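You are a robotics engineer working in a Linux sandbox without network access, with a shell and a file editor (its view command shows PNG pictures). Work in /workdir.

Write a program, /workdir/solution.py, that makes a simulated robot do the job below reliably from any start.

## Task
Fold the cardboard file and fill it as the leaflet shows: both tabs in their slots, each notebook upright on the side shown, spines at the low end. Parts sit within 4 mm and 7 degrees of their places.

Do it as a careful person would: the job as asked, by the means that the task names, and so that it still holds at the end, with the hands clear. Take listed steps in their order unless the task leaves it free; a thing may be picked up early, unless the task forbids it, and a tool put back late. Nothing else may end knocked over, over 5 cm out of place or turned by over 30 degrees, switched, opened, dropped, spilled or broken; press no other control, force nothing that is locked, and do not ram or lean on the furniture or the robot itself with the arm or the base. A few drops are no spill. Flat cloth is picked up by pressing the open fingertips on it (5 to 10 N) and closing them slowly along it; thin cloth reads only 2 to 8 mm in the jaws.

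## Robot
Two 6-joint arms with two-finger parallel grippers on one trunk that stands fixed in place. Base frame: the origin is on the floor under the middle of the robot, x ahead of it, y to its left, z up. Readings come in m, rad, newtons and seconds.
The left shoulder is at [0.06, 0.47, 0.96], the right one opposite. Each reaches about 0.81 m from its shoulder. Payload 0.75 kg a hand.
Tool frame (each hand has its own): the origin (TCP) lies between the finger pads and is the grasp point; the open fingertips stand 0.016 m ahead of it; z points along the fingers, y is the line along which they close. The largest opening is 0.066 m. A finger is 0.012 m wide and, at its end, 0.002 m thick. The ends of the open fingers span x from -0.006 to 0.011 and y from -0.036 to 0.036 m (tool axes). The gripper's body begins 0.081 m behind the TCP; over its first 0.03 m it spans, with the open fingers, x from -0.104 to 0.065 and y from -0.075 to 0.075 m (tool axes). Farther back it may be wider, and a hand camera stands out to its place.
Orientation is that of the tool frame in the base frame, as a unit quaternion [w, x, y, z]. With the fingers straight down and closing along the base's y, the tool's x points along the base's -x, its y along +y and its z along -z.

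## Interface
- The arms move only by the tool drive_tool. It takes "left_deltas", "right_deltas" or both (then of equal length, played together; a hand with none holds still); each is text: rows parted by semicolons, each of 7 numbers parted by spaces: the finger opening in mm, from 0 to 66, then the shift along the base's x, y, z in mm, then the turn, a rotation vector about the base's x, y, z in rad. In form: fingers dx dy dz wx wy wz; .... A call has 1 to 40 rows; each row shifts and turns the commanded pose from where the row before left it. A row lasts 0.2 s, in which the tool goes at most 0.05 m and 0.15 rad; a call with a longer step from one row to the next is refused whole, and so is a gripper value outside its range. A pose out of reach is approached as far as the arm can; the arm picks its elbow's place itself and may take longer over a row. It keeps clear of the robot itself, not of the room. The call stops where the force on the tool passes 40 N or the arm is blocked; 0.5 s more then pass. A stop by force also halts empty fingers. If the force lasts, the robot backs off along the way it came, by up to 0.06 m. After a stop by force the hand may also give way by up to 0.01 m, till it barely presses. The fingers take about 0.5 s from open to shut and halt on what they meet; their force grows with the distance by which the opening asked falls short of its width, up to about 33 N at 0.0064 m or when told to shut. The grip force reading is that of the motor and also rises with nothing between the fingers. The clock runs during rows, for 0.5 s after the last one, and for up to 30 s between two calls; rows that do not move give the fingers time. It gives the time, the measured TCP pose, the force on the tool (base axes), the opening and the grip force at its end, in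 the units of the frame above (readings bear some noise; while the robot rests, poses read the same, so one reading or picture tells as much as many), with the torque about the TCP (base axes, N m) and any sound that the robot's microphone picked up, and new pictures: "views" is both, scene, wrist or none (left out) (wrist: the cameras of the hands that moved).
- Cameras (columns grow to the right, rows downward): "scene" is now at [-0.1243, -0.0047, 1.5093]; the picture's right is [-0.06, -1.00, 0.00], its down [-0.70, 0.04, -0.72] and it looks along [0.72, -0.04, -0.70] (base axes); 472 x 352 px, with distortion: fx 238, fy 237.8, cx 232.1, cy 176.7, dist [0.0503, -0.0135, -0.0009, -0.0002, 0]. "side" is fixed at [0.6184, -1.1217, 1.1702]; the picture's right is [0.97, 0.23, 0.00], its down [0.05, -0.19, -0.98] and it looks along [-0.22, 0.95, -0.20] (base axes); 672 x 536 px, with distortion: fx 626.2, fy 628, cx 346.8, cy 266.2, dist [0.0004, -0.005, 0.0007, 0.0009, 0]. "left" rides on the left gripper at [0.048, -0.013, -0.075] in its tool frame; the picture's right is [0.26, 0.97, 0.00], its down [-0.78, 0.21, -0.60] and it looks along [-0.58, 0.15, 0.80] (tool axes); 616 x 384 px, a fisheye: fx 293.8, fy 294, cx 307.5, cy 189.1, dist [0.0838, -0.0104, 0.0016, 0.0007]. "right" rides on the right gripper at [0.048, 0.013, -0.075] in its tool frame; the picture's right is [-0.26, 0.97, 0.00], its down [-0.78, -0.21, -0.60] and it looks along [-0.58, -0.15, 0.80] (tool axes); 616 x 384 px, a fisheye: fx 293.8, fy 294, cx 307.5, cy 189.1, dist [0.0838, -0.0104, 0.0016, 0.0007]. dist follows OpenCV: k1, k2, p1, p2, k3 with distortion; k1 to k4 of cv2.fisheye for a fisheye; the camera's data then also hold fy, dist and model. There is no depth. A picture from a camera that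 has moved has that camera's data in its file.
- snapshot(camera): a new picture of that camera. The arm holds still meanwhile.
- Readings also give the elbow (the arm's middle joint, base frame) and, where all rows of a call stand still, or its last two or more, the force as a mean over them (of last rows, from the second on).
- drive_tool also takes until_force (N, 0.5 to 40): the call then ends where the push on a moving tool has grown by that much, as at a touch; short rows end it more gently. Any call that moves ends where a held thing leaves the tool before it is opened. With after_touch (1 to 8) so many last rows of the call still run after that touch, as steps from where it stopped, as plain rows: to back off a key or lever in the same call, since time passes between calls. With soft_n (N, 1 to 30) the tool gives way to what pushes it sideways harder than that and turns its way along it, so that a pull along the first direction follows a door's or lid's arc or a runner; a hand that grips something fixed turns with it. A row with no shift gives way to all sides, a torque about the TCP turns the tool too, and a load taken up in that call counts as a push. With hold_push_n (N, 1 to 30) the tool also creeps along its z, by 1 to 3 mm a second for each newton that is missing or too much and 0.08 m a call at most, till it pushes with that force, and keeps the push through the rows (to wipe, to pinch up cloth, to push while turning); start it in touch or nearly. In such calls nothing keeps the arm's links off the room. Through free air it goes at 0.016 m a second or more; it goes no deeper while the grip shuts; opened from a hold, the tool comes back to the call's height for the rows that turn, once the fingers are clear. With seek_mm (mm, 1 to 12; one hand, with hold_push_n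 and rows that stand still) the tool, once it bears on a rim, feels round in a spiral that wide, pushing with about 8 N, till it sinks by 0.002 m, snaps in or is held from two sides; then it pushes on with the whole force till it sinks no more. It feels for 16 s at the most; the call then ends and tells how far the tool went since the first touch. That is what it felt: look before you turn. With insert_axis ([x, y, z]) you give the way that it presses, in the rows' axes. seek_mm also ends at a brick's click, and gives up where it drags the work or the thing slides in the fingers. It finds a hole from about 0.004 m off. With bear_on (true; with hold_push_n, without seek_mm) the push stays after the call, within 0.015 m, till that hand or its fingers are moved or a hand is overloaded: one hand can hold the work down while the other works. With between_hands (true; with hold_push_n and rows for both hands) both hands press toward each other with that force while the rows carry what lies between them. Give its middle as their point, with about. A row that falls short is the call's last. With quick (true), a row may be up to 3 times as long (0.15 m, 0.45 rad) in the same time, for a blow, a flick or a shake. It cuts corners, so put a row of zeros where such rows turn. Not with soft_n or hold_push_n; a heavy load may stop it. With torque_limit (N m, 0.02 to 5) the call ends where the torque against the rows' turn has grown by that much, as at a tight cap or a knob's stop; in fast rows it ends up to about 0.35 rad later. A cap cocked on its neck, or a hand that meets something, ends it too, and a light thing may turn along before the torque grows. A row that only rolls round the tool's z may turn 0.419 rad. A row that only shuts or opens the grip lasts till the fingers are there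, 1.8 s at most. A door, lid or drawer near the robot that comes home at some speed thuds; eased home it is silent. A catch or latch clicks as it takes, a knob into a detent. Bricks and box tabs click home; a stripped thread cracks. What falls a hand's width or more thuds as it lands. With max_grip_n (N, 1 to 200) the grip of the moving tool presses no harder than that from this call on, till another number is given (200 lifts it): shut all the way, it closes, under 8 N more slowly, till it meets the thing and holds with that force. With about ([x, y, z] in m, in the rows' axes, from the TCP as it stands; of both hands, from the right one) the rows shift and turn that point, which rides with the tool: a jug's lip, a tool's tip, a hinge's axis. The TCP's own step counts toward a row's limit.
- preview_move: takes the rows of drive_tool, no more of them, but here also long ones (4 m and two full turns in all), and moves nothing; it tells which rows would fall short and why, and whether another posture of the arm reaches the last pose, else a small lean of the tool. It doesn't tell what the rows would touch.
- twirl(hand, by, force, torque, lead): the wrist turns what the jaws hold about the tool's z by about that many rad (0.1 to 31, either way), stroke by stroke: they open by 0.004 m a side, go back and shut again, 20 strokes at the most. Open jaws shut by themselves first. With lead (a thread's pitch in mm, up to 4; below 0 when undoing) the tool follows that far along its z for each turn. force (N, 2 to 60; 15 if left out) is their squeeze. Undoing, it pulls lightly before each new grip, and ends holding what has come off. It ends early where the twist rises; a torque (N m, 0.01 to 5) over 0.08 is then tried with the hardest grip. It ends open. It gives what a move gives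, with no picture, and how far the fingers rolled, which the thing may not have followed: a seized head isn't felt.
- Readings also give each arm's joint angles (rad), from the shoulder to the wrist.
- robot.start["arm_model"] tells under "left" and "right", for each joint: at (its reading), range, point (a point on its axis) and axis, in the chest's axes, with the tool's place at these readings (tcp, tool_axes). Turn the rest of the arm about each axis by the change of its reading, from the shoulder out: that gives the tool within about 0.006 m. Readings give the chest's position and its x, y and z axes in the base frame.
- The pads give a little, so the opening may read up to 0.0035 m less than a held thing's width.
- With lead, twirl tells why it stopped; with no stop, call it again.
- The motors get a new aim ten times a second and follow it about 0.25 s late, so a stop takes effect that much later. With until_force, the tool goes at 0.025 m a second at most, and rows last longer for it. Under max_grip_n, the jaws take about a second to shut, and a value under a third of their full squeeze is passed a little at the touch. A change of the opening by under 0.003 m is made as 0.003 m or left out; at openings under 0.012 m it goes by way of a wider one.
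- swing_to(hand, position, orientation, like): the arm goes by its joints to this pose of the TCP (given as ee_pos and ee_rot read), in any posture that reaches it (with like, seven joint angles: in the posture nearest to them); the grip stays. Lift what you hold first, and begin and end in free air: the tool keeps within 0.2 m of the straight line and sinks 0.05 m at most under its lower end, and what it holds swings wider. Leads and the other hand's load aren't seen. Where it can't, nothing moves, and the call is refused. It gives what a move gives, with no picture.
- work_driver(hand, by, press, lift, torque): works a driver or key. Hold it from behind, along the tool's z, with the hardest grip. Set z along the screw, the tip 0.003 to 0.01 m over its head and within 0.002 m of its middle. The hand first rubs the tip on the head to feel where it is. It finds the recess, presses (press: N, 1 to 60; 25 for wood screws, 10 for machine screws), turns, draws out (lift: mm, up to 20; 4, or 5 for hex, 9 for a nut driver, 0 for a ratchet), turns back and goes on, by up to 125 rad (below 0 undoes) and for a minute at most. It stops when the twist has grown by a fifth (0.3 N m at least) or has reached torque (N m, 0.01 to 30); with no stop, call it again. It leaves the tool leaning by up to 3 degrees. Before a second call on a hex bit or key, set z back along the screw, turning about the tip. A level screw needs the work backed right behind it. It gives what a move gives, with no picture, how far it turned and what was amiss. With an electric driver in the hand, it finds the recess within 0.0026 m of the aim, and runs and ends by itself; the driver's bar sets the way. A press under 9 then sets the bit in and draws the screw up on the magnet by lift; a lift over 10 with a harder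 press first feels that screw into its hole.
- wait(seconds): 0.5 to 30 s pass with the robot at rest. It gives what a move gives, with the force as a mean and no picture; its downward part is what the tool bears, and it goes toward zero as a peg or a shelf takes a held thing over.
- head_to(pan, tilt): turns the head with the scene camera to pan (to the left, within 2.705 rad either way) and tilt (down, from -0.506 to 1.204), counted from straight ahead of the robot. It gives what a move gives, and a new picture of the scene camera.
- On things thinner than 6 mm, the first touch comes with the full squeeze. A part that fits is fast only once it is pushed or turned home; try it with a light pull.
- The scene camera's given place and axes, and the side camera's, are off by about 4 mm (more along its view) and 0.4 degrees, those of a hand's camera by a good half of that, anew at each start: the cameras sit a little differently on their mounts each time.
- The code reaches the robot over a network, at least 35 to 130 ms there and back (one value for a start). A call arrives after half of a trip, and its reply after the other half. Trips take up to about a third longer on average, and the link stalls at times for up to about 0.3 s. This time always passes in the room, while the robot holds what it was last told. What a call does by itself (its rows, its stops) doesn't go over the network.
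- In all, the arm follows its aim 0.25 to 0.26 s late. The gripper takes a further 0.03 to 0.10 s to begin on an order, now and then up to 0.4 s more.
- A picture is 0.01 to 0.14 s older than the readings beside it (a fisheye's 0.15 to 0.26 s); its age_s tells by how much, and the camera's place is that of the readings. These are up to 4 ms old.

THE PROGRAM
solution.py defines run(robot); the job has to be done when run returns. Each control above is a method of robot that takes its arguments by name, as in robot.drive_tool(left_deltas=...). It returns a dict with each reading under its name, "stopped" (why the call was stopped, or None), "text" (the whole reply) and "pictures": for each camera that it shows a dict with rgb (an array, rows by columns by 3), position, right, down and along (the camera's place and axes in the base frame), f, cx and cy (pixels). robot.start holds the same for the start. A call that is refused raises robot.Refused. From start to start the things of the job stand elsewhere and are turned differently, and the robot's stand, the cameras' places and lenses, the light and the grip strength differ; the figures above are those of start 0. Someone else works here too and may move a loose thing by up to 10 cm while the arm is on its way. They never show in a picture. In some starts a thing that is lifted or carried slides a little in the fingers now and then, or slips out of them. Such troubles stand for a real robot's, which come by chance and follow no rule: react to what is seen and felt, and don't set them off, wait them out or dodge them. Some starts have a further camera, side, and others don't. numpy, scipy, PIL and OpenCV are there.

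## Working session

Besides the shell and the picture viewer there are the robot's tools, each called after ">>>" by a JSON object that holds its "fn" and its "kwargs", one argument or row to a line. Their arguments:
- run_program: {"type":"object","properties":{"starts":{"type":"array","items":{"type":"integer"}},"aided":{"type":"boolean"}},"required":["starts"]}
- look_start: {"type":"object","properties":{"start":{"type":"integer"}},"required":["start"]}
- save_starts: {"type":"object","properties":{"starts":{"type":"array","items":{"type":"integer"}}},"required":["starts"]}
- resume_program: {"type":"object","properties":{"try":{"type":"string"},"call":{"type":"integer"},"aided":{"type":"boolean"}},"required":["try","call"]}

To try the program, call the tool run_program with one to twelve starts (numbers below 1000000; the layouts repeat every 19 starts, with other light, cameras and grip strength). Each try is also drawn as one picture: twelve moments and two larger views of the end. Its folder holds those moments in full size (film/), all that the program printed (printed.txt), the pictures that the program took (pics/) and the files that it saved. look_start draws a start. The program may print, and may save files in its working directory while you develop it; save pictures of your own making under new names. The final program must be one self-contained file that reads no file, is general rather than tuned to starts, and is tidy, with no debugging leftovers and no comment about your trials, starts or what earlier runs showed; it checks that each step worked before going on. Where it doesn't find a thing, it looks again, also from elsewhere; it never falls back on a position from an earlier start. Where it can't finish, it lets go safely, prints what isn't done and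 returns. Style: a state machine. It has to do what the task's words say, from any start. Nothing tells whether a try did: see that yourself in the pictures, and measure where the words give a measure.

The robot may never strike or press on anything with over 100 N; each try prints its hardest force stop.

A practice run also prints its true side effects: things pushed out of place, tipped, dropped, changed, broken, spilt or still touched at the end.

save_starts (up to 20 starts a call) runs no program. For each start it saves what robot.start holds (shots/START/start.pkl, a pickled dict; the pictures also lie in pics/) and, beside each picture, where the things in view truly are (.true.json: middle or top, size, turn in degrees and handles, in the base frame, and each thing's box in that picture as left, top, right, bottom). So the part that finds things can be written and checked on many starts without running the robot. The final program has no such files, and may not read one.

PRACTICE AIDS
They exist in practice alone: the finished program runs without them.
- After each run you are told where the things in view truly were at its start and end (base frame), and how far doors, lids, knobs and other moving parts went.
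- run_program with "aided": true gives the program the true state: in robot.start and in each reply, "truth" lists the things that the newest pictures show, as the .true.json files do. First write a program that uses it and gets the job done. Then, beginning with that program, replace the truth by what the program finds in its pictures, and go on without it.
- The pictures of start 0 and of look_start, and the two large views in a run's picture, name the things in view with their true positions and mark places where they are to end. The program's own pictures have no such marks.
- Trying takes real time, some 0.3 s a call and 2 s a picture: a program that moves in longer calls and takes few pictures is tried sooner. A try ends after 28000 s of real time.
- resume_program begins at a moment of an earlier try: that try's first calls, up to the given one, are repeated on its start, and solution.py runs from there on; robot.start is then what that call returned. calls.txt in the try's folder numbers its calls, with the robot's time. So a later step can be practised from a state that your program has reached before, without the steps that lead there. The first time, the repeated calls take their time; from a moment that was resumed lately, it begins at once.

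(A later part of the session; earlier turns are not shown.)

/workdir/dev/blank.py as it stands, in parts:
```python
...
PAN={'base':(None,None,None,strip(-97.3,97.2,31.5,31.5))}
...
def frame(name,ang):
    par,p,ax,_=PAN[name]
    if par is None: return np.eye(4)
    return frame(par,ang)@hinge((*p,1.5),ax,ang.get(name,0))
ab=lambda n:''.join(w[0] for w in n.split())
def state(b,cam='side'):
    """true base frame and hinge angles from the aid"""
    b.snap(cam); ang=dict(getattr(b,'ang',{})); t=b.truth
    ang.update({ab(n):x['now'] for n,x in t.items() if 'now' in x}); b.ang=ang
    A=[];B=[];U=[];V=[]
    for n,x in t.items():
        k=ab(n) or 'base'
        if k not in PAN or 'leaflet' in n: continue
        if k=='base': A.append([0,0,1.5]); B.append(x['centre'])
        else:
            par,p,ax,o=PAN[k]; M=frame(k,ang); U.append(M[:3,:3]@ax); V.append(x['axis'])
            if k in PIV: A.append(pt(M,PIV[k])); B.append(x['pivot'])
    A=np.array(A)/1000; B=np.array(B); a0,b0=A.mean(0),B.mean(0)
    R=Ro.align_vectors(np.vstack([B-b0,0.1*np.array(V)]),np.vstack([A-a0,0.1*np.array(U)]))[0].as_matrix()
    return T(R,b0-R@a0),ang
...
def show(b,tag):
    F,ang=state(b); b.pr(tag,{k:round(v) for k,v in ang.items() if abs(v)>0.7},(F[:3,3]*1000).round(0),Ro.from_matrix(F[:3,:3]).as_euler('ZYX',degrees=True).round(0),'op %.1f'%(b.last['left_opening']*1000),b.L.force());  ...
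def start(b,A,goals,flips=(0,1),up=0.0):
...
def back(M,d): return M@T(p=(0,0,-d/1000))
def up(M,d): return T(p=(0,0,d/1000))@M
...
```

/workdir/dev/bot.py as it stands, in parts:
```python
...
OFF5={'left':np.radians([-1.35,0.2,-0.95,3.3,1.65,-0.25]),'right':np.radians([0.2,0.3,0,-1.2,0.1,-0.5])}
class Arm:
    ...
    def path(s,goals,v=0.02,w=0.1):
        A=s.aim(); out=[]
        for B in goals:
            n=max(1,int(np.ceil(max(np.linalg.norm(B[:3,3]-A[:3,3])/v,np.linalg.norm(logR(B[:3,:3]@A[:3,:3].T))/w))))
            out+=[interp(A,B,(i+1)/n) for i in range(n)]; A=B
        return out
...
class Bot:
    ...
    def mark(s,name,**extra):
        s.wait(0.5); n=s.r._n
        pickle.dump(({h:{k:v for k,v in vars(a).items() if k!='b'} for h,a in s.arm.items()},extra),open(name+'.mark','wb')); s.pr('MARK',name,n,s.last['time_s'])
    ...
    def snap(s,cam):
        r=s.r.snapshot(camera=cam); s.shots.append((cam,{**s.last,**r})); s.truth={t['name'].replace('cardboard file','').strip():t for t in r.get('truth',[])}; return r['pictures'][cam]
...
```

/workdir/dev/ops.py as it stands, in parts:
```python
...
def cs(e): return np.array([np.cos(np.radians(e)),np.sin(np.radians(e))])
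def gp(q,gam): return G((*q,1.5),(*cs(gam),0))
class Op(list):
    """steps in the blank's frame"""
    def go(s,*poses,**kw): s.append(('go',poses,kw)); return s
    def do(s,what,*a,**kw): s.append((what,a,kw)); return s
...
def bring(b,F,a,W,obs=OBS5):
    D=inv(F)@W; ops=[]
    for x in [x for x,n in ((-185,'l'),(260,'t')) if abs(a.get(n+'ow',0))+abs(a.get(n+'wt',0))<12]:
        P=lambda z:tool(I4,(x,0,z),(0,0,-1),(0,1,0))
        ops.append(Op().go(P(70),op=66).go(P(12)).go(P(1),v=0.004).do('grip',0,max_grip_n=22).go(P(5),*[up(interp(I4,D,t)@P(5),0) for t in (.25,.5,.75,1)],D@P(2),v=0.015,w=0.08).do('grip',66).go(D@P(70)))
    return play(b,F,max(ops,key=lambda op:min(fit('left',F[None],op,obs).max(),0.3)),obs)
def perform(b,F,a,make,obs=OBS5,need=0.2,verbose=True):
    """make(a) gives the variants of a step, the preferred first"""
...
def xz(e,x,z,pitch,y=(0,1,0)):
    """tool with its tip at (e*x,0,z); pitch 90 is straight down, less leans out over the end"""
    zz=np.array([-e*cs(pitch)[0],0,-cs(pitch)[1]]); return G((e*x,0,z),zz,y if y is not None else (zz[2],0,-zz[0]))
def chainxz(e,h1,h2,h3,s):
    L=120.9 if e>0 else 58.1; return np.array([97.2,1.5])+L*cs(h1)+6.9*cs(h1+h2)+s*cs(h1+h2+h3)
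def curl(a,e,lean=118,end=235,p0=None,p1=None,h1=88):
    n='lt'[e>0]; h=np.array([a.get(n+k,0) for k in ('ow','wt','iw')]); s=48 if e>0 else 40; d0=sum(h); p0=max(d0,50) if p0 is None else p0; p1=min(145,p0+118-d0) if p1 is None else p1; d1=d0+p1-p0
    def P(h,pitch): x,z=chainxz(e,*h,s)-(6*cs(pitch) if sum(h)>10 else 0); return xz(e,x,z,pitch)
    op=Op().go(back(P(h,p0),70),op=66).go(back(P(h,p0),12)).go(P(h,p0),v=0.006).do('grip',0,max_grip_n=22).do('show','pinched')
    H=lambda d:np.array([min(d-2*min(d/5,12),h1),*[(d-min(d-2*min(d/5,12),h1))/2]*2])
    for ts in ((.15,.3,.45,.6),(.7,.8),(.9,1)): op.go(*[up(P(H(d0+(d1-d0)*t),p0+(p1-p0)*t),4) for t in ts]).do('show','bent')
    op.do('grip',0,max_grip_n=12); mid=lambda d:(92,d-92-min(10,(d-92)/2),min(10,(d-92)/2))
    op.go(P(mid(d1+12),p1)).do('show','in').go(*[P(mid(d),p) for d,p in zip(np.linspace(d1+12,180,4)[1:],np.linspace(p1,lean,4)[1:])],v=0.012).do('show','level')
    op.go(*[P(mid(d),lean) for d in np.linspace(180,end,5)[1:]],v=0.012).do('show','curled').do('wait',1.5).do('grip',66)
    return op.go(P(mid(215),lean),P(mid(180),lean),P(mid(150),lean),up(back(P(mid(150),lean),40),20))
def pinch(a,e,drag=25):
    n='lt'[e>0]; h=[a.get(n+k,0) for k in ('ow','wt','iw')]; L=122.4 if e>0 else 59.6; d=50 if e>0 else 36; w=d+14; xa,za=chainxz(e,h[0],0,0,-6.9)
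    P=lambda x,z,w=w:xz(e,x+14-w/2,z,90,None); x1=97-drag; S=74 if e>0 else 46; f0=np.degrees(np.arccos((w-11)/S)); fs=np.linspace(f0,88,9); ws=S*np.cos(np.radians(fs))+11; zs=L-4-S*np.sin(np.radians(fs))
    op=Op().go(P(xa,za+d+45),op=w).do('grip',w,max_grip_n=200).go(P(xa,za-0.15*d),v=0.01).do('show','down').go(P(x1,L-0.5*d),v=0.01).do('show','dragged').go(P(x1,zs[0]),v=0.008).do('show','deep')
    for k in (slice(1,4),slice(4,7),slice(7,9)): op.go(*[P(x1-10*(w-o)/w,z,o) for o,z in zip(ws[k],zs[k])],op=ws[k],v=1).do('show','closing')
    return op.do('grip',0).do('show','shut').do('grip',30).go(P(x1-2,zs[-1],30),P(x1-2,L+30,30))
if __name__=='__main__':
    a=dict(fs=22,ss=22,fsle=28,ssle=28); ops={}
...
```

```bash
cd /workdir; cp dev/ops.py dev/ops_old.py; python3 - <<'E'
s=open('dev/ops.py').read()
i=s.index('def curl('); j=s.index('def pinch(')
new='''def curl(a,e,lean=118,end=240):
    n='lt'[e>0]; h=np.array([a.get(n+k,0) for k in ('ow','wt','iw')]); s=98 if e>0 else 40; d0=sum(h); p0=max(d0,45)
    def P(h,pitch): x,z=chainxz(e,*h,s); return xz(e,x,z,pitch)
    op=Op().go(back(P(h,p0),70),op=66).go(P(h,p0),v=0.008).do('grip',0,max_grip_n=16).do('show','pinched')
    H=np.array([92,13,13]); mid=lambda d:(92,0.6*(d-92),0.4*(d-92))
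    op.go(*[P(h+(H-h)*t,p0+(lean-p0)*t) for t in np.linspace(0,1,6)[1:]]).do('show','bent')
    for d0,d1 in ((118,180),(180,220),(220,end)): op.go(*[P(mid(d),lean) for d in np.linspace(d0,d1,4)[1:]],v=0.015).do('show','curl %d'%d1)
    op.do('wait',1.5).do('grip',66)
    return op.go(P(mid(215),lean),P(mid(180),lean),P(mid(150),lean),up(back(P(mid(150),lean),40),20))
'''
open('dev/ops.py','w').write(s[:i]+new+s[j:])
E
cat > solution.py <<'E'
import sys; sys.path.insert(0,'/workdir/dev')
from ops import *
def run(robot):
    b=Bot(robot,OFF5); L,R=b.L,b.R
    F,a=show(b,'begin')
    F,a=perform(b,F,a,lambda a:[pinch(a,-1)],need=0.06); b.mark('low')
E
cat dev/o
```

```text
#!/bin/bash
d=$(ls -d /workdir/runs/* | tail -1); echo $d; cat $d/out.txt; tail -5 $d/printed.txt
```

>>> {"fn": "resume_program", "kwargs": {
  "try": "053_start5",
  "call": 260,
  "aided": true
}}

```text
start 5: the program ran to its end; ended at 430 s after 25 calls; force stops 0; side effects: mf low end is still touched; mf low inner is still touched; picture: runs/055_start5/film.png
truly, at the start (base frame, m): cardboard file middle [0.419, 0.108, 0.741], turned -96.0 degrees; orange notebook middle [0.377, -0.295, 0.842], turned -5.0 degrees; green notebook middle [0.371, -0.367, 0.855], turned -5.0 degrees; cardboard file first side middle [0.337, 0.104, 0.741], turned to -0.0 degrees (shut 90.0, open 0.0); cardboard file first side tall ear middle [0.319, 0.01, 0.741], turned to 0.0 degrees (shut 90.0, open 0.0); cardboard file tall outer wall middle [0.403, -0.049, 0.741], turned to 0.0 degrees (shut 90.0, open 0.0); notebook rack middle [0.374, -0.331, 0.775], turned -95.0 degrees; cardboard file second side middle [0.499, 0.088, 0.741], turned to -0.0 degrees (shut 90.0, open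 0.0); cardboard file first side low ear middle [0.372, 0.22, 0.741], turned to 0.0 degrees (shut 90.0, open 0.0); cardboard file second side tall ear middle [0.498, -0.008, 0.741], turned to 0.0 degrees (shut 90.0, open 0.0); cardboard file tall wall top middle [0.397, -0.113, 0.741], turned to -0.0 degrees (shut 90.0, open 0.0); cardboard file low outer wall middle [0.432, 0.234, 0.741], turned to 0.0 degrees (shut 90.0, open 0.0); cardboard file tall inner wall middle [0.391, -0.175, 0.741], turned to -0.0 degrees (shut 90.0, open 0.0); cardboard file second side low ear middle [0.488, 0.209, 0.741], turned to 0.0 degrees (shut 90.0, open 0.0); cardboard file low wall top middle [0.435, 0.266, 0.741], turned to -0.0 degrees (shut 90.0, open 0.0); cardboard file low inner wall middle [0.438, 0.297, 0.741], turned to -0.0 degrees (shut 90.0, open 0.0)
truly, at the end (base frame, m): cardboard file middle [0.439, 0.301, 0.782], turned -107.0 degrees; orange notebook middle [0.377, -0.295, 0.842], turned -5.0 degrees; green notebook middle [0.371, -0.367, 0.855], turned -5.0 degrees; cardboard file low inner wall middle [0.461, 0.371, 0.851], turned to 6.5 degrees (shut 90.0, open 0.0); cardboard file low outer wall middle [0.465, 0.387, 0.853], turned to 62.0 degrees (shut 90.0, open 0.0); cardboard file low wall top middle [0.465, 0.387, 0.878], turned to 146.7 degrees (shut 90.0, open 0.0); cardboard file first side low ear middle [0.423, 0.387, 0.85], turned to 69.5 degrees (shut 90.0, open 0.0); cardboard file second side low ear middle [0.501, 0.364, 0.85], turned to 69.5 degrees (shut 90.0, open 0.0); cardboard file first side middle [0.369, 0.296, 0.811], turned to 47.7 degrees (shut 90.0, open 0.0); cardboard file second side middle [0.494, 0.257, 0.811], turned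 to 47.7 degrees (shut 90.0, open 0.0); cardboard file first side tall ear middle [0.348, 0.214, 0.789], turned to 75.4 degrees (shut 90.0, open 0.0); cardboard file second side tall ear middle [0.465, 0.179, 0.789], turned to 78.7 degrees (shut 90.0, open 0.0); cardboard file tall outer wall middle [0.396, 0.16, 0.754], turned to 36.9 degrees (shut 90.0, open 0.0); notebook rack middle [0.374, -0.331, 0.775], turned -95.0 degrees; cardboard file tall wall top middle [0.377, 0.101, 0.767], turned to 0.5 degrees (shut 90.0, open 0.0); blue cloth middle [0.8, 0.4, 0.761], its own corners [[0.834, 0.499, 0.741], [0.773, 0.404, 0.741], [0.747, 0.272, 0.741], [0.898, 0.445, 0.744]], 24% lying open
truly, parts that move: cardboard file first side turns from 90 (shut) to 0 (open) degrees: -0 at the start, -0 to 77.9 on the way, 47.7 at the end; cardboard file first side tall ear turns from 90 (shut) to 0 (open) degrees: 0 at the start, 0 to 108.7 on the way, 75.4 at the end; cardboard file tall outer wall turns from 90 (shut) to 0 (open) degrees: 0 at the start, 0 to 92.3 on the way, 36.9 at the end; cardboard file second side turns from 90 (shut) to 0 (open) degrees: -0 at the start, -0 to 49.7 on the way, 47.7 at the end; cardboard file first side low ear turns from 90 (shut) to 0 (open) degrees: 0 at the start, 0 to 105.2 on the way, 69.5 at the end; cardboard file second side tall ear turns from 90 (shut) to 0 (open) degrees: 0 at the start, 0 to 92.8 on the way, 78.7 at the end; cardboard file tall wall top turns from 90 (shut) to 0 (open) degrees: -0 at the start, -0.1 to 0.7 on the way, 0.5 at the end; cardboard file low outer wall turns from 90 (shut) to 0 (open) degrees: 0 at the start, 0 to 94.1 on the way, 62 at the end
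```

```bash
cd /workdir; dev/o | sed "s/'//g"; grep wait $(ls -d runs/*|tail -1)/calls.txt
```

```text
/workdir/runs/055_start5
begin {fs: 48, ss: 49, lwt: 83, fsle: 74, ssle: 75, low: 51, sste: 79, fste: 75, tow: 39} [435. 309. 740.] [-106.    0.    0.] op 66.0 [ 0.3  0.2 -4. ]
variant 0
margin 0.73 0 0
  down {liw: 5, fs: 48, ss: 49, lwt: 136, fsle: 74, ssle: 75, low: 43, sste: 79, fste: 75, tow: 39} [434. 309. 740.] [-106.   -0.   -0.] op 51.0 [2.4 0.  3.9]
      tip [-123.3    0.5   42.3] err [ 0.2  0.5  0.8  0.2 -0.2  0.3]
  dragged {liw: 4, fs: 48, ss: 49, lwt: 124, fsle: 76, ssle: 76, low: 73, sste: 79, fste: 75, tow: 38} [426. 284. 740.] [-106.    0.   -0.] op 51.3 [ 6.8 -1.  -2.6]
      tip [-87.6   0.6  40.4] err [ 0.1  0.1 -0.9 -0.   0.1  0.1]
  deep {liw: 5, fs: 48, ss: 49, lwt: 124, fsle: 76, ssle: 76, low: 73, sste: 79, fste: 75, tow: 38} [426. 283. 740.] [-106.   -0.    0.] op 51.0 [ 1.6 -0.8  3.4]
      tip [-87.    0.3  31.6] err [-0.3 -0.9  0.2 -0.1 -0.1  0.2]
  closing {liw: 6, fs: 48, ss: 49, lwt: 124, fsle: 75, ssle: 75, low: 72, sste: 79, fste: 75, tow: 38} [426. 281. 740.] [-106.   -0.    0.] op 38.8 [-0.6 -1.4  2.5]
      tip [-92.9  -1.   19.7] err [-1.6 -0.2  0.3  0.1  0.2 -0.3]
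  closing {liw: 6, fs: 48, ss: 48, lwt: 124, fsle: 79, ssle: 79, low: 77, sste: 79, fste: 75, tow: 38} [426. 282. 740.] [-107.    0.   -0.] op 26.5 [-6.8 -0.7 17.8]
      tip [-93.2  -0.4  17.5] err [-1.4 -4.1  6.1 -0.4 -0.1 -0.5]
  closing {liw: 6, fs: 48, ss: 48, lwt: 124, fsle: 79, ssle: 79, low: 77, sste: 79, fste: 75, tow: 38} [427. 282. 740.] [-107.    0.    0.] op 25.8 [-7.5 -2.5 20.3]
      tip [-92.8   0.1  17.6] err [-0.9 -7.6  7.9 -0.9 -0.3 -0.7]
  shut {liw: 6, fs: 48, ss: 48, lwt: 124, fsle: 79, ssle: 79, low: 77, sste: 79, fste: 75, tow: 38} [427. 282. 740.] [-107.    0.    0.] op 25.8 [-8.7 -2.5 20.6]
      tip [-93.    0.2  17.5] err [-0.8 -7.4  7.8 -0.9 -0.3 -0.7]
  TEXT [stopped in row 4 (left hand): the held thing left the tool; the commanded pose is now the measured one]
done {liw: 6, fs: 48, ss: 48, lwt: 124, fsle: 70, ssle: 70, low: 62, sste: 79, fste: 75, tow: 37} [439. 302. 780.] [-107.   25.   -0.] op 29.9 [-1.3  1.5 -2.9]
MARK low 26 430.5
10 12.7 s wait
19 30.2 s wait
36 52.3 s wait
50 71.7 s wait
55 77.1 s wait
68 101.2 s wait
82 126.9 s wait
97 151.1 s wait
113 176.1 s wait
132 201.3 s wait
138 209.3 s wait
151 232.8 s wait
167 257.8 s wait
194 303.7 s wait
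199 310.7 s wait
222 347.4 s wait
235 376.1 s wait
240 386.4 s wait
256 405.7 s wait
260 409.9 s wait
285 430.5 s wait
```

```bash
cd /workdir; ls runs/055_start5/pics; cat dev/show.py; python3 dev/show.py . side 3 2 200 200 480 420
```

```text
311_side.json
311_side.png
318_side.json
318_side.png
320_side.json
320_side.png
322_side.json
322_side.png
324_side.json
324_side.png
326_side.json
326_side.png
329_side.json
329_side.png
331_side.json
331_side.png
335_side.json
335_side.png
import sys,glob,cv2,numpy as np,os
# show.py run cam[,cam] cols scale [x0 y0 x1 y1] [sel a:b]
run=sorted(glob.glob('/workdir/runs/*'))[-1] if sys.argv[1]=='.' else sorted(glob.glob('/workdir/runs/'+sys.argv[1]+'*'))[0]
fs=sorted(f for c in sys.argv[2].split(',') for f in glob.glob(run+'/pics/*_'+c+'.png')); cols=int(sys.argv[3]); sc=float(sys.argv[4]); rest=sys.argv[5:]
fs=[f for f in fs if not os.path.basename(f).startswith('000_')]
if rest and (':' in rest[-1] or ',' in rest[-1]):
    s=rest.pop()
    fs=eval('fs[%s]'%s) if ':' in s else [fs[int(i)] for i in s.split(',') if i]
ims=[]
for f in fs:
    im=cv2.imread(f)
    if 'left' in f or 'right' in f: im=im[::-1,::-1]
    elif rest: x0,y0,x1,y1=map(int,rest); im=im[y0:y1,x0:x1]
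    im=cv2.resize(im,None,fx=sc,fy=sc,interpolation=cv2.INTER_CUBIC if sc>1 else cv2.INTER_AREA)
    cv2.putText(im,os.path.basename(f)[:-4],(3,14),0,0.5,(0,255,255),1); ims.append(im)
H=max(i.shape[0] for i in ims); W=max(i.shape[1] for i in ims)
ims=[cv2.copyMakeBorder(i,0,H-i.shape[0],0,W-i.shape[1],0) for i in ims]
while len(ims)%cols: ims.append(ims[0]*0)
cv2.imwrite('/workdir/dev/a.png',np.vstack([np.hstack(ims[i:i+cols]) for i in range(0,len(ims),cols)]))
```

View /workdir/dev/a.png

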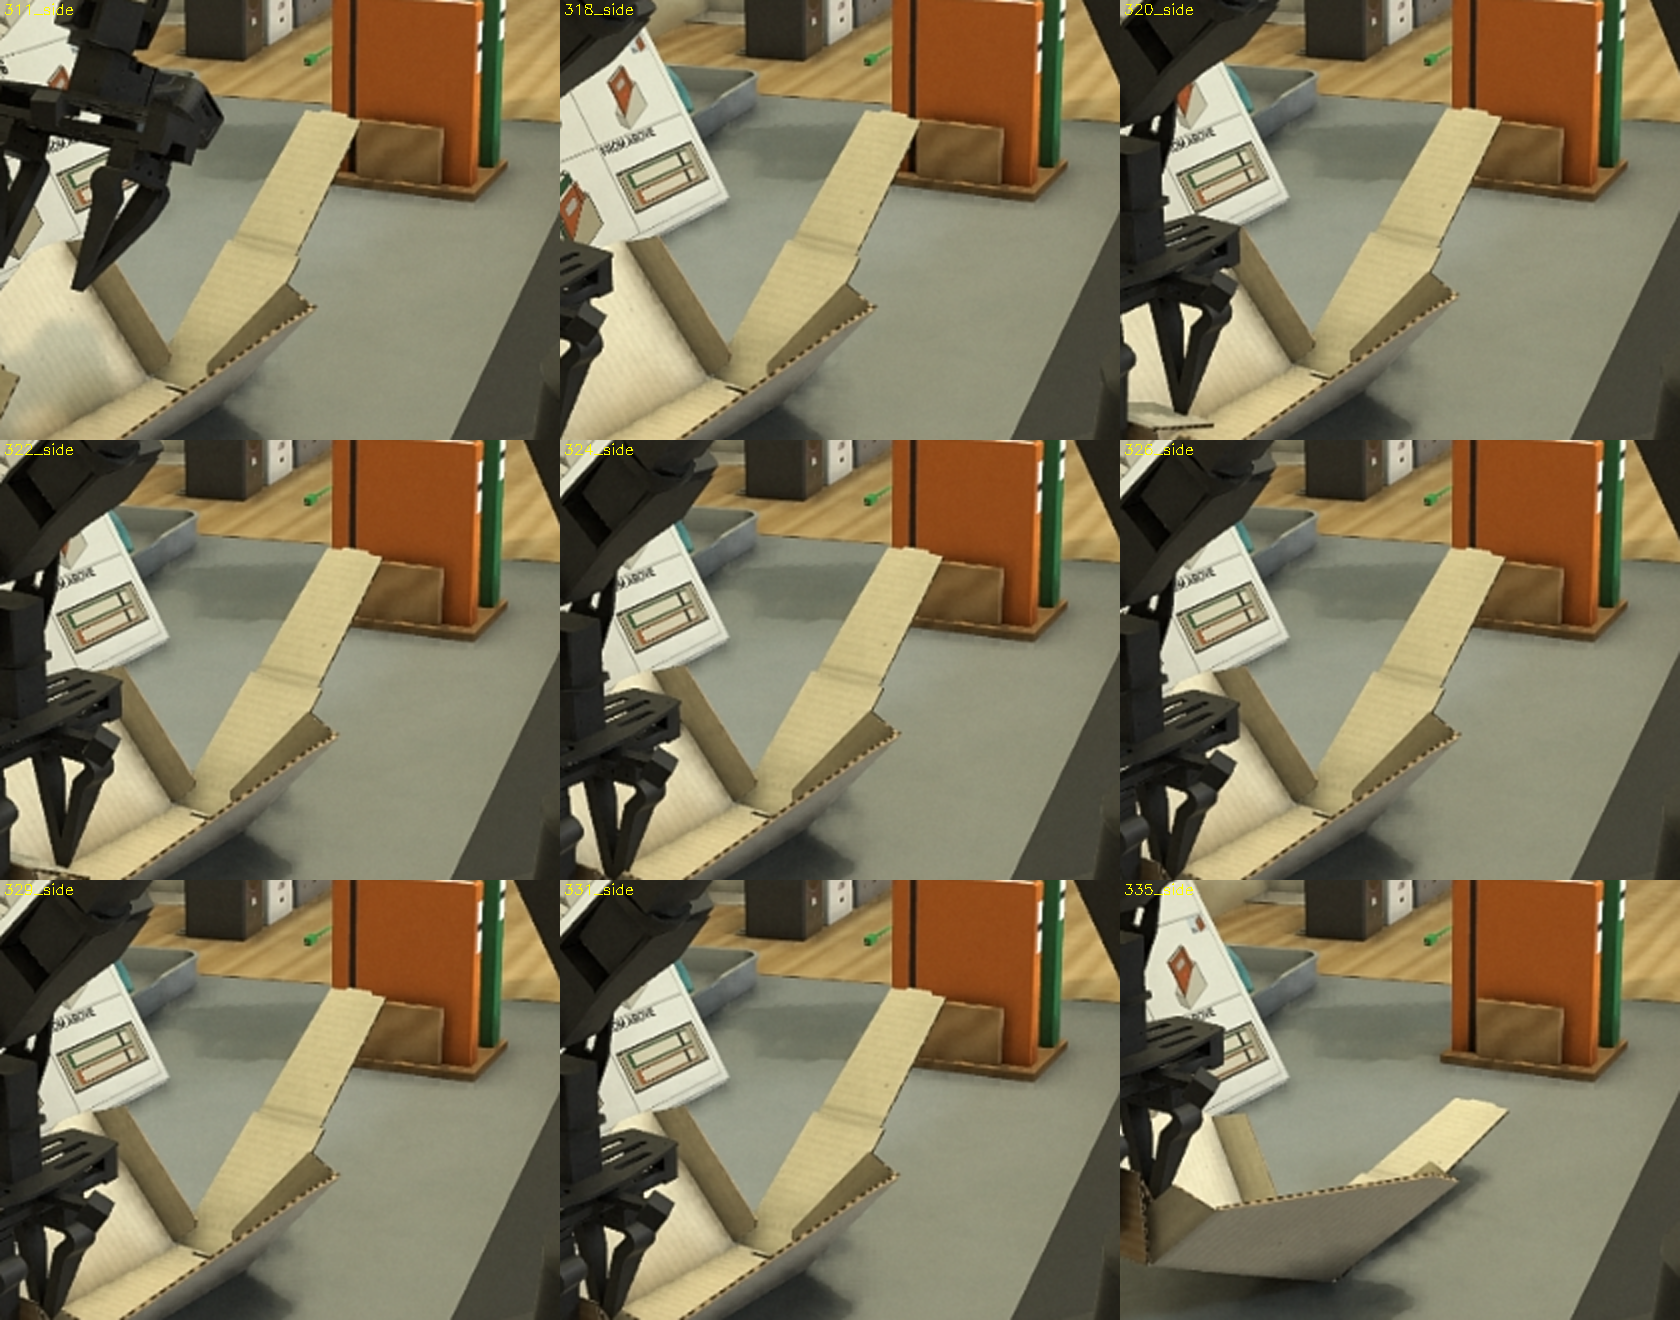

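```bash
cd /workdir; python3 dev/show.py . side 3 2.5 110 330 290 500 1:7
```

```text
(no output)
```

View /workdir/dev/a.png

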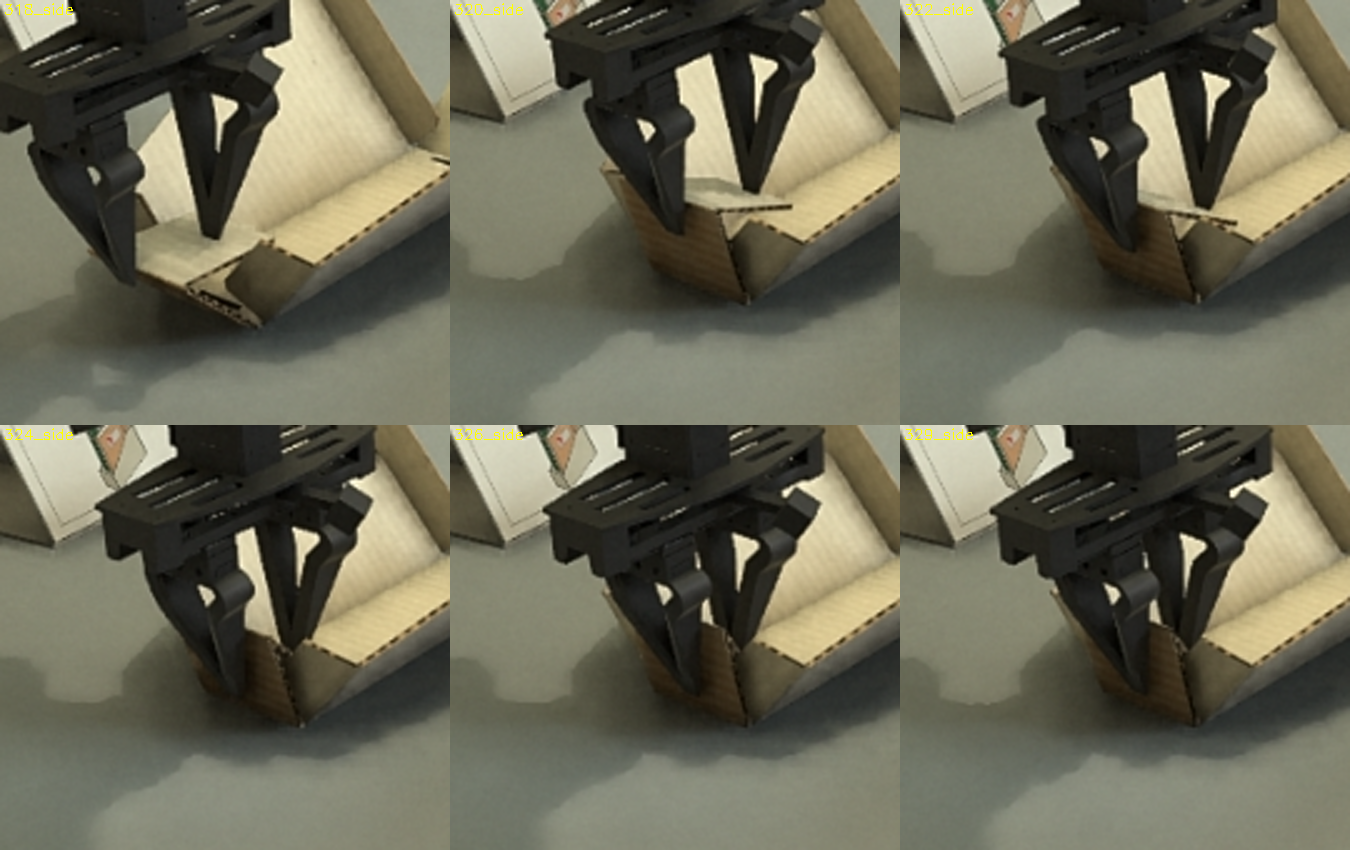

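```bash
cd /workdir; python3 - <<'E'
s=open('dev/ops.py').read()
i=s.index('def curl('); j=s.index('def pinch(')
new='''def crease(a,e,skew=0,d1=140,depth=28):
    n='lt'[e>0]; a={k:a.get(k,0) for k in (n+'ow',n+'wt',n+'iw')}; x1=343.8 if e>0 else -218.3; gam=(180-skew) if e>0 else skew
    edge=np.array([x1,0.]) if abs(skew)<15 else np.array([x1,-20*np.sign(skew)]) if abs(skew)<45 else np.array([x1-25*e,-27*np.sign(skew)])
    g=gp(edge+depth*cs(gam),gam); P=lambda t:frame(n+'iw',{**a,n+'iw':t})@g; t0=a[n+'iw']; t1=d1-a[n+'ow']-a[n+'wt']; rel=0.55*t1
    op=Op().go(back(P(t0),depth+45),op=40).go(P(t0),v=0.012).do('grip',0,max_grip_n=200).do('show','grip')
    op.go(*[P(t) for t in np.linspace(t0,t1/2,4)]).do('show','half').go(*[P(t) for t in np.linspace(t1/2,t1,4)]).do('show','bent').do('wait',1.5)
    return op.go(*[P(t) for t in np.linspace(t1,rel,4)]).do('grip',30).go(back(P(rel),depth+40))
def curl(a,e,lean=118,end=250):
    n='lt'[e>0]; h=np.array([a.get(n+k,0) for k in ('ow','wt','iw')]); s=98 if e>0 else 40; d0=sum(h); p0=np.clip(d0-20,45,90)
    def P(h,pitch): x,z=chainxz(e,*h,s); return xz(e,x,z,pitch)
    op=Op().go(back(P(h,p0),70),op=66).go(P(h,p0),v=0.008).do('grip',0,max_grip_n=16).do('show','pinched')
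    mid=lambda d:(90,8,d-98); d1=max(150,d0+35); H=np.array(mid(d1))
    op.go(*[P(h+(H-h)*t,p0+(lean-p0)*t) for t in np.linspace(0,1,6)[1:]]).do('show','bent')
    for d0,d1 in ((d1,190),(190,225),(225,end)): op.go(*[P(mid(d),lean) for d in np.linspace(d0,d1,4)[1:]],v=0.015).do('show','curl %d'%d1)
    op.do('wait',1.5).do('grip',66)
    return op.go(P(mid(215),lean),P(mid(180),lean),P(mid(150),lean),up(back(P(mid(150),lean),40),20))
'''
open('dev/ops.py','w').write(s[:i]+new+s[j:])
s=open('dev/blank.py').read()
s=s.replace("""    b.snap(cam); ang=dict(getattr(b,'ang',{})); t=b.truth
""","""    b.snap(cam); ang=dict(getattr(b,'ang',{})); t=b.truth
    for c in ('left','scene'):
        if sum('now' in x for x in t.values())<12: b.snap(c); t={**t,**b.truth}
    b.stale=[k for k in PAN if k!='base' and k not in [ab(n) for n in t]]
""")
s=s.replace("{k:round(v) for k,v in ang.items() if abs(v)>0.7}","' '.join('%s%s %.0f'%(k,'?'*(k in b.stale),ang[k]) for k in PAN if abs(ang.get(k,0))>0.7)")
open('dev/blank.py','w').write(s)
E
cat > solution.py <<'E'
import sys; sys.path.insert(0,'/workdir/dev')
from ops import *
def run(robot):
    b=Bot(robot,OFF5); L,R=b.L,b.R
    F,a=show(b,'begin')
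    F,a=perform(b,F,a,lambda a:[crease(a,1,k) for k in (50,30,70)],need=0.06)
    F,a=perform(b,F,a,lambda a:[crease(a,-1,k) for k in (0,20,-20)],need=0.06); b.mark('creased')
    if a['liw']<25: return
    F,a=perform(b,F,a,lambda a:[curl(a,-1)],need=0.06); b.mark('lowcurl')
E
```

```text
(no output)
```

>>> {"fn": "resume_program", "kwargs": {
  "try": "053_start5",
  "call": 240,
  "aided": true
}}

```text
start 5: the program ran to its end; ended at 456 s after 60 calls; force stops 0; side effects: none; picture: runs/056_start5/film.png
truly, at the start (base frame, m): cardboard file middle [0.419, 0.108, 0.741], turned -96.0 degrees; orange notebook middle [0.377, -0.295, 0.842], turned -5.0 degrees; green notebook middle [0.371, -0.367, 0.855], turned -5.0 degrees; cardboard file first side middle [0.337, 0.104, 0.741], turned to -0.0 degrees (shut 90.0, open 0.0); cardboard file first side tall ear middle [0.319, 0.01, 0.741], turned to 0.0 degrees (shut 90.0, open 0.0); cardboard file tall outer wall middle [0.403, -0.049, 0.741], turned to 0.0 degrees (shut 90.0, open 0.0); notebook rack middle [0.374, -0.331, 0.775], turned -95.0 degrees; cardboard file second side middle [0.499, 0.088, 0.741], turned to -0.0 degrees (shut 90.0, open 0.0); cardboard file first side low ear middle [0.372, 0.22, 0.741], turned to 0.0 degrees (shut 90.0, open 0.0); cardboard file second side tall ear middle [0.498, -0.008, 0.741], turned to 0.0 degrees (shut 90.0, open 0.0); cardboard file tall wall top middle [0.397, -0.113, 0.741], turned to -0.0 degrees (shut 90.0, open 0.0); cardboard file low outer wall middle [0.432, 0.234, 0.741], turned to 0.0 degrees (shut 90.0, open 0.0); cardboard file tall inner wall middle [0.391, -0.175, 0.741], turned to -0.0 degrees (shut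 90.0, open 0.0); cardboard file second side low ear middle [0.488, 0.209, 0.741], turned to 0.0 degrees (shut 90.0, open 0.0); cardboard file low wall top middle [0.435, 0.266, 0.741], turned to -0.0 degrees (shut 90.0, open 0.0); cardboard file low inner wall middle [0.438, 0.297, 0.741], turned to -0.0 degrees (shut 90.0, open 0.0)
truly, at the end (base frame, m): cardboard file middle [0.432, 0.301, 0.741], turned -104.0 degrees; orange notebook middle [0.377, -0.295, 0.842], turned -5.0 degrees; green notebook middle [0.371, -0.367, 0.855], turned -5.0 degrees; cardboard file low inner wall middle [0.464, 0.429, 0.807], turned to 82.2 degrees (shut 90.0, open 0.0); cardboard file second side low ear middle [0.497, 0.388, 0.769], turned to 58.8 degrees (shut 90.0, open 0.0); cardboard file first side low ear middle [0.415, 0.409, 0.768], turned to 58.7 degrees (shut 90.0, open 0.0); cardboard file low wall top middle [0.467, 0.441, 0.78], turned to -0.0 degrees (shut 90.0, open 0.0); cardboard file low outer wall middle [0.461, 0.417, 0.76], turned to 39.1 degrees (shut 90.0, open 0.0); cardboard file second side middle [0.493, 0.273, 0.777], turned to 45.4 degrees (shut 90.0, open 0.0); cardboard file first side middle [0.364, 0.306, 0.777], turned to 44.5 degrees (shut 90.0, open 0.0); cardboard file second side tall ear middle [0.469, 0.192, 0.793], turned to 78.7 degrees (shut 90.0, open 0.0); cardboard file first side tall ear middle [0.346, 0.222, 0.792], turned to 75.4 degrees (shut 90.0, open 0.0); cardboard file tall outer wall middle [0.396, 0.162, 0.781], turned to 40.3 degrees (shut 90.0, open 0.0); cardboard file tall inner wall middle [0.383, 0.11, 0.884], turned to 43.2 degrees (shut 90.0, open 0.0); cardboard file tall wall top middle [0.384, 0.114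, 0.822], turned to 4.3 degrees (shut 90.0, open 0.0); notebook rack middle [0.374, -0.331, 0.775], turned -95.0 degrees
truly, parts that move: cardboard file first side turns from 90 (shut) to 0 (open) degrees: -0 at the start, -0 to 77.9 on the way, 44.5 at the end; cardboard file first side tall ear turns from 90 (shut) to 0 (open) degrees: 0 at the start, 0 to 108.7 on the way, 75.4 at the end; cardboard file tall outer wall turns from 90 (shut) to 0 (open) degrees: 0 at the start, 0 to 92.3 on the way, 40.3 at the end; cardboard file second side turns from 90 (shut) to 0 (open) degrees: -0 at the start, -0 to 49.7 on the way, 45.4 at the end; cardboard file first side low ear turns from 90 (shut) to 0 (open) degrees: 0 at the start, 0 to 105.2 on the way, 58.7 at the end; cardboard file second side tall ear turns from 90 (shut) to 0 (open) degrees: 0 at the start, 0 to 92.8 on the way, 78.7 at the end; cardboard file tall wall top turns from 90 (shut) to 0 (open) degrees: -0 at the start, -1.1 to 15.7 on the way, 4.3 at the end; cardboard file low outer wall turns from 90 (shut) to 0 (open) degrees: 0 at the start, 0 to 94.1 on the way, 39.1 at the end
```

```bash
cd /workdir; dev/o | sed "s/'//g"; grep wait $(ls -d runs/*|tail -1)/calls.txt | tail -4
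```

```text
/workdir/runs/056_start5
begin fs 48 fste 75 fsle 74 ss 49 sste 79 ssle 75 tow 40 low 49 lwt 1 liw 1 [437. 313. 740.] [-106.    0.    0.] op 36.0 [ 3.7 -4.4 -3.8]
variant 0
margin 0.32 0 1
  grip fs 48 fste 75 fsle 74 ss 49 sste 79 ssle 75 tow 43 twt -1 tiw -1 low 49 lwt 1 liw? 1 [437. 314. 740.] [-106.   -0.    0.] op 1.7 [ 0.7 -2.3  1.6]
      tip [251.9  -5.2 132.8] err [ 0.5 -0.1 -1.2 -0.1  0.2 -0.1]
  half fs 48 fste 75 fsle 74 ss 49 sste 79 ssle 75 tow 42 twt 16 tiw 31 low 48 lwt 1 liw 1 [438. 320. 740.] [-105.   -0.    0.] op 1.7 [ 1.7 -6.4 -1. ]
      tip [201.1  -6.1 159.3] err [-0.1 -0.9 -0.4  0.1  0.2 -0.2]
  bent fs 48 fste 75 fsle 74 ss 49 sste 79 ssle 75 tow 43 twt 16 tiw 82 low 48 lwt 1 liw 1 [438. 316. 740.] [-105.   -0.    1.] op 1.7 [ 1.5 -2.2  4.3]
      tip [139.9  -5.9 132.9] err [-0.7 -0.2  0.4 -0.1  0.   0.1]
done fs 48 fste 75 fsle 74 ss 49 sste 79 ssle 75 tow 43 twt 4 tiw 44 low 48 lwt 1 liw 1 [441. 320. 740.] [-105.   -0.    0.] op 29.9 [ 3.8 -6.1 -1.9]
variant 0
margin 0.64 1 0
  grip fs 48 fste 75 fsle 74 ss 49 sste 79 ssle 75 tow 43 twt 4 tiw? 44 low 47 lwt 1 liw 2 [441. 320. 740.] [-105.    0.    0.] op 1.7 [0.  1.1 2.5]
      tip [-157.9   -0.    69.8] err [-0.4 -1.1 -1.   0.   0.  -0. ]
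  half fs 48 fste 75 fsle 74 ss 49 sste 79 ssle 75 tow 42 twt 4 tiw 44 low 48 lwt 14 liw 31 [440. 322. 740.] [-105.   -0.    0.] op 1.7 [ 7.3 -0.1  0.3]
      tip [-137.6    1.4   77.9] err [ 0.4  0.4  0.6 -0.3 -0.3 -0.1]
  bent fs 48 fste 75 fsle 74 ss 49 sste 79 ssle 75 tow 42 twt 4 tiw 44 low 48 lwt 13 liw 78 [439. 321. 740.] [-105.   -0.    0.] op 1.7 [-5.9  3.1  4.9]
      tip [-120.1    2.8   70. ] err [ 1.2  1.2  2.5 -0.1 -0.3  0.1]
done fs 48 fste 75 fsle 74 ss 49 sste 79 ssle 75 tow 41 twt 4 tiw 44 low 48 lwt 1 liw 43 [439. 319. 740.] [-105.   -0.    0.] op 29.9 [-0.7  1.2 -3.3]
MARK creased 39 433.5
variant 0
margin 0.76 0 0
  pinched fs 48 fste 75 fsle 74 ss 49 sste 79 ssle 75 tow 41 twt 4 tiw? 44 low 42 lwt 1 liw 43 [439. 319. 740.] [-105.    0.    0.] op 52.4 [ 3.  -0.1  3.3]
      tip [-139.5   -0.1   86.8] err [-0.4 -0.6 -2.3 -0.1  0.   0.1]
  bent fs 48 fste 75 fsle 74 ss 49 sste 79 ssle 75 tow 41 twt 4 tiw 43 low 70 lwt 4 liw 59 [432. 297. 740.] [-105.   -0.   -0.] op 52.4 [-5.   3.2  1.3]
      tip [-85.7   1.7  88. ] err [ 1.5  0.6  2.1 -0.2 -0.2 -0. ]
  curl 190 fs 48 fste 75 fsle 74 ss 49 sste 79 ssle 75 tow 41 twt 4 tiw 43 low 61 lwt 10 liw 102 [433. 296. 740.] [-105.    0.    0.] op 52.4 [ 3.4 -1.2  4. ]
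      tip [-81.9   1.7  61. ] err [ 2.   0.1  1.8  0.  -0.1 -0.1]
  curl 225 fs 48 fste 75 fsle 74 ss 49 sste 79 ssle 75 tow 41 twt 4 tiw 43 low 50 lwt 10 liw 136 [431. 295. 740.] [-105.    0.    0.] op 52.4 [ 2.3 -1.   3. ]
      tip [-94.    1.9  38.5] err [ 1.   0.5  0.8  0.3 -0.2 -0.2]
  curl 250 fs 48 fste 75 fsle 48 ss 49 sste 79 ssle 48 tow 40 twt 4 tiw 43 low 37 lwt 10 liw 148 [432. 299. 740.] [-105.   -0.    0.] op 52.4 [ 2.  -2.5  3.7]
      tip [-103.6    1.7   28.9] err [ 0.4 -0.8  0.6 -0.  -0.3 -0.4]
done fs 44 fste 75 fsle 59 ss 45 sste 79 ssle 59 tow 40 twt 4 tiw 43 low 39 liw 82 [432. 301. 740.] [-104.   -0.    0.] op 66.0 [-1.2  1.5 -4.2]
MARK lowcurl 61 455.8
273 427.4 s wait
278 433.5 s wait
296 451.3 s wait
300 455.8 s wait
```

```bash
cd /workdir; python3 - <<'E'
s=open('dev/ops.py').read()
i=s.index('def curl('); j=s.index("if __name__")
new='''def curl(a,e,lean=118,end=240,grip=12):
    n='lt'[e>0]; h=np.array([a.get(n+k,0) for k in ('ow','wt','iw')]); s=98 if e>0 else 40; d0=sum(h); p0=np.clip(d0-20,45,90)
    def P(h,pitch,drag=0): x,z=chainxz(e,*h,s); return xz(e,x-drag,z,pitch)
    op=Op().go(back(P(h,p0),70),op=66).go(P(h,p0),v=0.008).do('grip',0,max_grip_n=grip).do('show','pinched')
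    mid=lambda d:(90,8,d-98); d1=max(150,d0+35); H=np.array(mid(d1)); drag=lambda d:20+(d-150)*0.4
    op.go(*[P(h+(H-h)*t,p0+(lean-p0)*t,drag(d1)*t) for t in np.linspace(0,1,6)[1:]]).do('show','bent')
    for d0,d1 in ((d1,190),(190,220),(220,end)): op.go(*[P(mid(d),lean,drag(d)) for d in np.linspace(d0,d1,4)[1:]],v=0.015).do('show','curl %d'%d1)
    op.do('wait',1.5).do('grip',66); D=drag(end)
    return op.go(P(mid(215),lean,D),P(mid(180),lean,D),P(mid(150),lean,D),up(back(P(mid(150),lean,D),40),20))
def pinch(a,e,drag=25):
    n='lt'[e>0]; h=[a.get(n+k,0) for k in ('ow','wt','iw')]; L=128 if e>0 else 64; d=50 if e>0 else 36; w=d+14; xa,za=chainxz(e,h[0],h[1],0,0)
    P=lambda x,z,w=w:xz(e,x+8-w/2,z,90,None); x1=97-drag; S=74 if e>0 else 46; f0=np.degrees(np.arccos((w-8)/S)); fs=np.linspace(f0,88,9); ws=S*np.cos(np.radians(fs))+8; zs=L-S*np.sin(np.radians(fs))
    op=Op().go(P(xa,za+d+45),op=w).do('grip',w,max_grip_n=200).go(P(xa,za),v=0.01).do('show','down').go(P(x1,L-0.5*d),v=0.01).do('show','dragged').go(P(x1,zs[0]),v=0.008).do('show','deep')
    for k in (slice(1,4),slice(4,7),slice(7,9)): op.go(*[P(x1-10*(w-o)/w,z,o) for o,z in zip(ws[k],zs[k])],op=ws[k],v=1).do('show','closing')
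    op.do('grip',0).do('show','shut').go(P(x1-8,zs[-1]-8,8),v=0.002).do('show','pushed')
    return op.do('grip',30).go(P(x1-2,zs[-1],30),P(x1-2,L+30,30))
'''
open('dev/ops.py','w').write(s[:i]+new+s[j:])
E
cat > solution.py <<'E'
import sys; sys.path.insert(0,'/workdir/dev')
from ops import *
def run(robot):
    b=Bot(robot,OFF5); L,R=b.L,b.R
    F,a=show(b,'begin')
    F,a=bring(b,F,a,F) if 0 else (F,a)
    F,a=perform(b,F,a,lambda a:[curl(a,-1)],need=0.06); b.mark('lowcurl')
    if a['liw']<65: return
    F,a=perform(b,F,a,lambda a:[pinch(a,-1)],need=0.06); b.mark('low')
E
```

```text
(no output)
```

>>> {"fn": "resume_program", "kwargs": {
  "try": "056_start5",
  "call": 278,
  "aided": true
}}

```text
start 5: the program ran to its end; ended at 477 s after 48 calls; force stops 0; side effects: none; picture: runs/057_start5/film.png
truly, at the start (base frame, m): cardboard file middle [0.419, 0.108, 0.741], turned -96.0 degrees; orange notebook middle [0.377, -0.295, 0.842], turned -5.0 degrees; green notebook middle [0.371, -0.367, 0.855], turned -5.0 degrees; cardboard file first side middle [0.337, 0.104, 0.741], turned to -0.0 degrees (shut 90.0, open 0.0); cardboard file first side tall ear middle [0.319, 0.01, 0.741], turned to 0.0 degrees (shut 90.0, open 0.0); cardboard file tall outer wall middle [0.403, -0.049, 0.741], turned to 0.0 degrees (shut 90.0, open 0.0); notebook rack middle [0.374, -0.331, 0.775], turned -95.0 degrees; cardboard file second side middle [0.499, 0.088, 0.741], turned to -0.0 degrees (shut 90.0, open 0.0); cardboard file first side low ear middle [0.372, 0.22, 0.741], turned to 0.0 degrees (shut 90.0, open 0.0); cardboard file second side tall ear middle [0.498, -0.008, 0.741], turned to 0.0 degrees (shut 90.0, open 0.0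); cardboard file tall wall top middle [0.397, -0.113, 0.741], turned to -0.0 degrees (shut 90.0, open 0.0); cardboard file low outer wall middle [0.432, 0.234, 0.741], turned to 0.0 degrees (shut 90.0, open 0.0); cardboard file tall inner wall middle [0.391, -0.175, 0.741], turned to -0.0 degrees (shut 90.0, open 0.0); cardboard file second side low ear middle [0.488, 0.209, 0.741], turned to 0.0 degrees (shut 90.0, open 0.0); cardboard file low wall top middle [0.435, 0.266, 0.741], turned to -0.0 degrees (shut 90.0, open 0.0); cardboard file low inner wall middle [0.438, 0.297, 0.741], turned to -0.0 degrees (shut 90.0, open 0.0)
truly, at the end (base frame, m): cardboard file middle [0.413, 0.215, 0.741], turned -106.0 degrees; orange notebook middle [0.377, -0.295, 0.842], turned -5.0 degrees; green notebook middle [0.371, -0.367, 0.855], turned -5.0 degrees; cardboard file low inner wall middle [0.447, 0.337, 0.814], turned to 56.3 degrees (shut 90.0, open 0.0); cardboard file low wall top middle [0.451, 0.349, 0.786], turned to 16.8 degrees (shut 90.0, open 0.0); cardboard file low outer wall middle [0.445, 0.328, 0.762], turned to 45.4 degrees (shut 90.0, open 0.0); cardboard file first side low ear middle [0.401, 0.319, 0.77], turned to 74.4 degrees (shut 90.0, open 0.0); cardboard file second side low ear middle [0.477, 0.297, 0.77], turned to 75.0 degrees (shut 90.0, open 0.0); cardboard file first side middle [0.347, 0.221, 0.779], turned to 48.2 degrees (shut 90.0, open 0.0); cardboard file second side middle [0.472, 0.186, 0.779], turned to 48.8 degrees (shut 90.0, open 0.0); cardboard file second side tall ear middle [0.444, 0.105, 0.794], turned to 78.7 degrees (shut 90.0, open 0.0); cardboard file first side tall ear middle [0.328, 0.137, 0.794], turned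 to 75.3 degrees (shut 90.0, open 0.0); cardboard file tall outer wall middle [0.373, 0.075, 0.779], turned to 38.1 degrees (shut 90.0, open 0.0); notebook rack middle [0.374, -0.331, 0.775], turned -95.0 degrees; cardboard file tall wall top middle [0.359, 0.027, 0.819], turned to 4.1 degrees (shut 90.0, open 0.0); cardboard file tall inner wall middle [0.357, 0.019, 0.88], turned to 42.3 degrees (shut 90.0, open 0.0)
truly, parts that move: cardboard file first side turns from 90 (shut) to 0 (open) degrees: -0 at the start, -0 to 48.5 on the way, 48.2 at the end; cardboard file first side tall ear turns from 90 (shut) to 0 (open) degrees: 0 at the start, 0 to 75.4 on the way, 75.3 at the end; cardboard file tall outer wall turns from 90 (shut) to 0 (open) degrees: 0 at the start, 0 to 43 on the way, 38.1 at the end; cardboard file second side turns from 90 (shut) to 0 (open) degrees: -0 at the start, -0 to 49.2 on the way, 48.8 at the end; cardboard file first side low ear turns from 90 (shut) to 0 (open) degrees: 0 at the start, 0 to 85 on the way, 74.4 at the end; cardboard file second side tall ear turns from 90 (shut) to 0 (open) degrees: 0 at the start, 0 to 78.7 on the way, 78.7 at the end; cardboard file tall wall top turns from 90 (shut) to 0 (open) degrees: -0 at the start, -1.2 to 15.7 on the way, 4.1 at the end; cardboard file low outer wall turns from 90 (shut) to 0 (open) degrees: 0 at the start, 0 to 84.9 on the way, 45.4 at the end
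```

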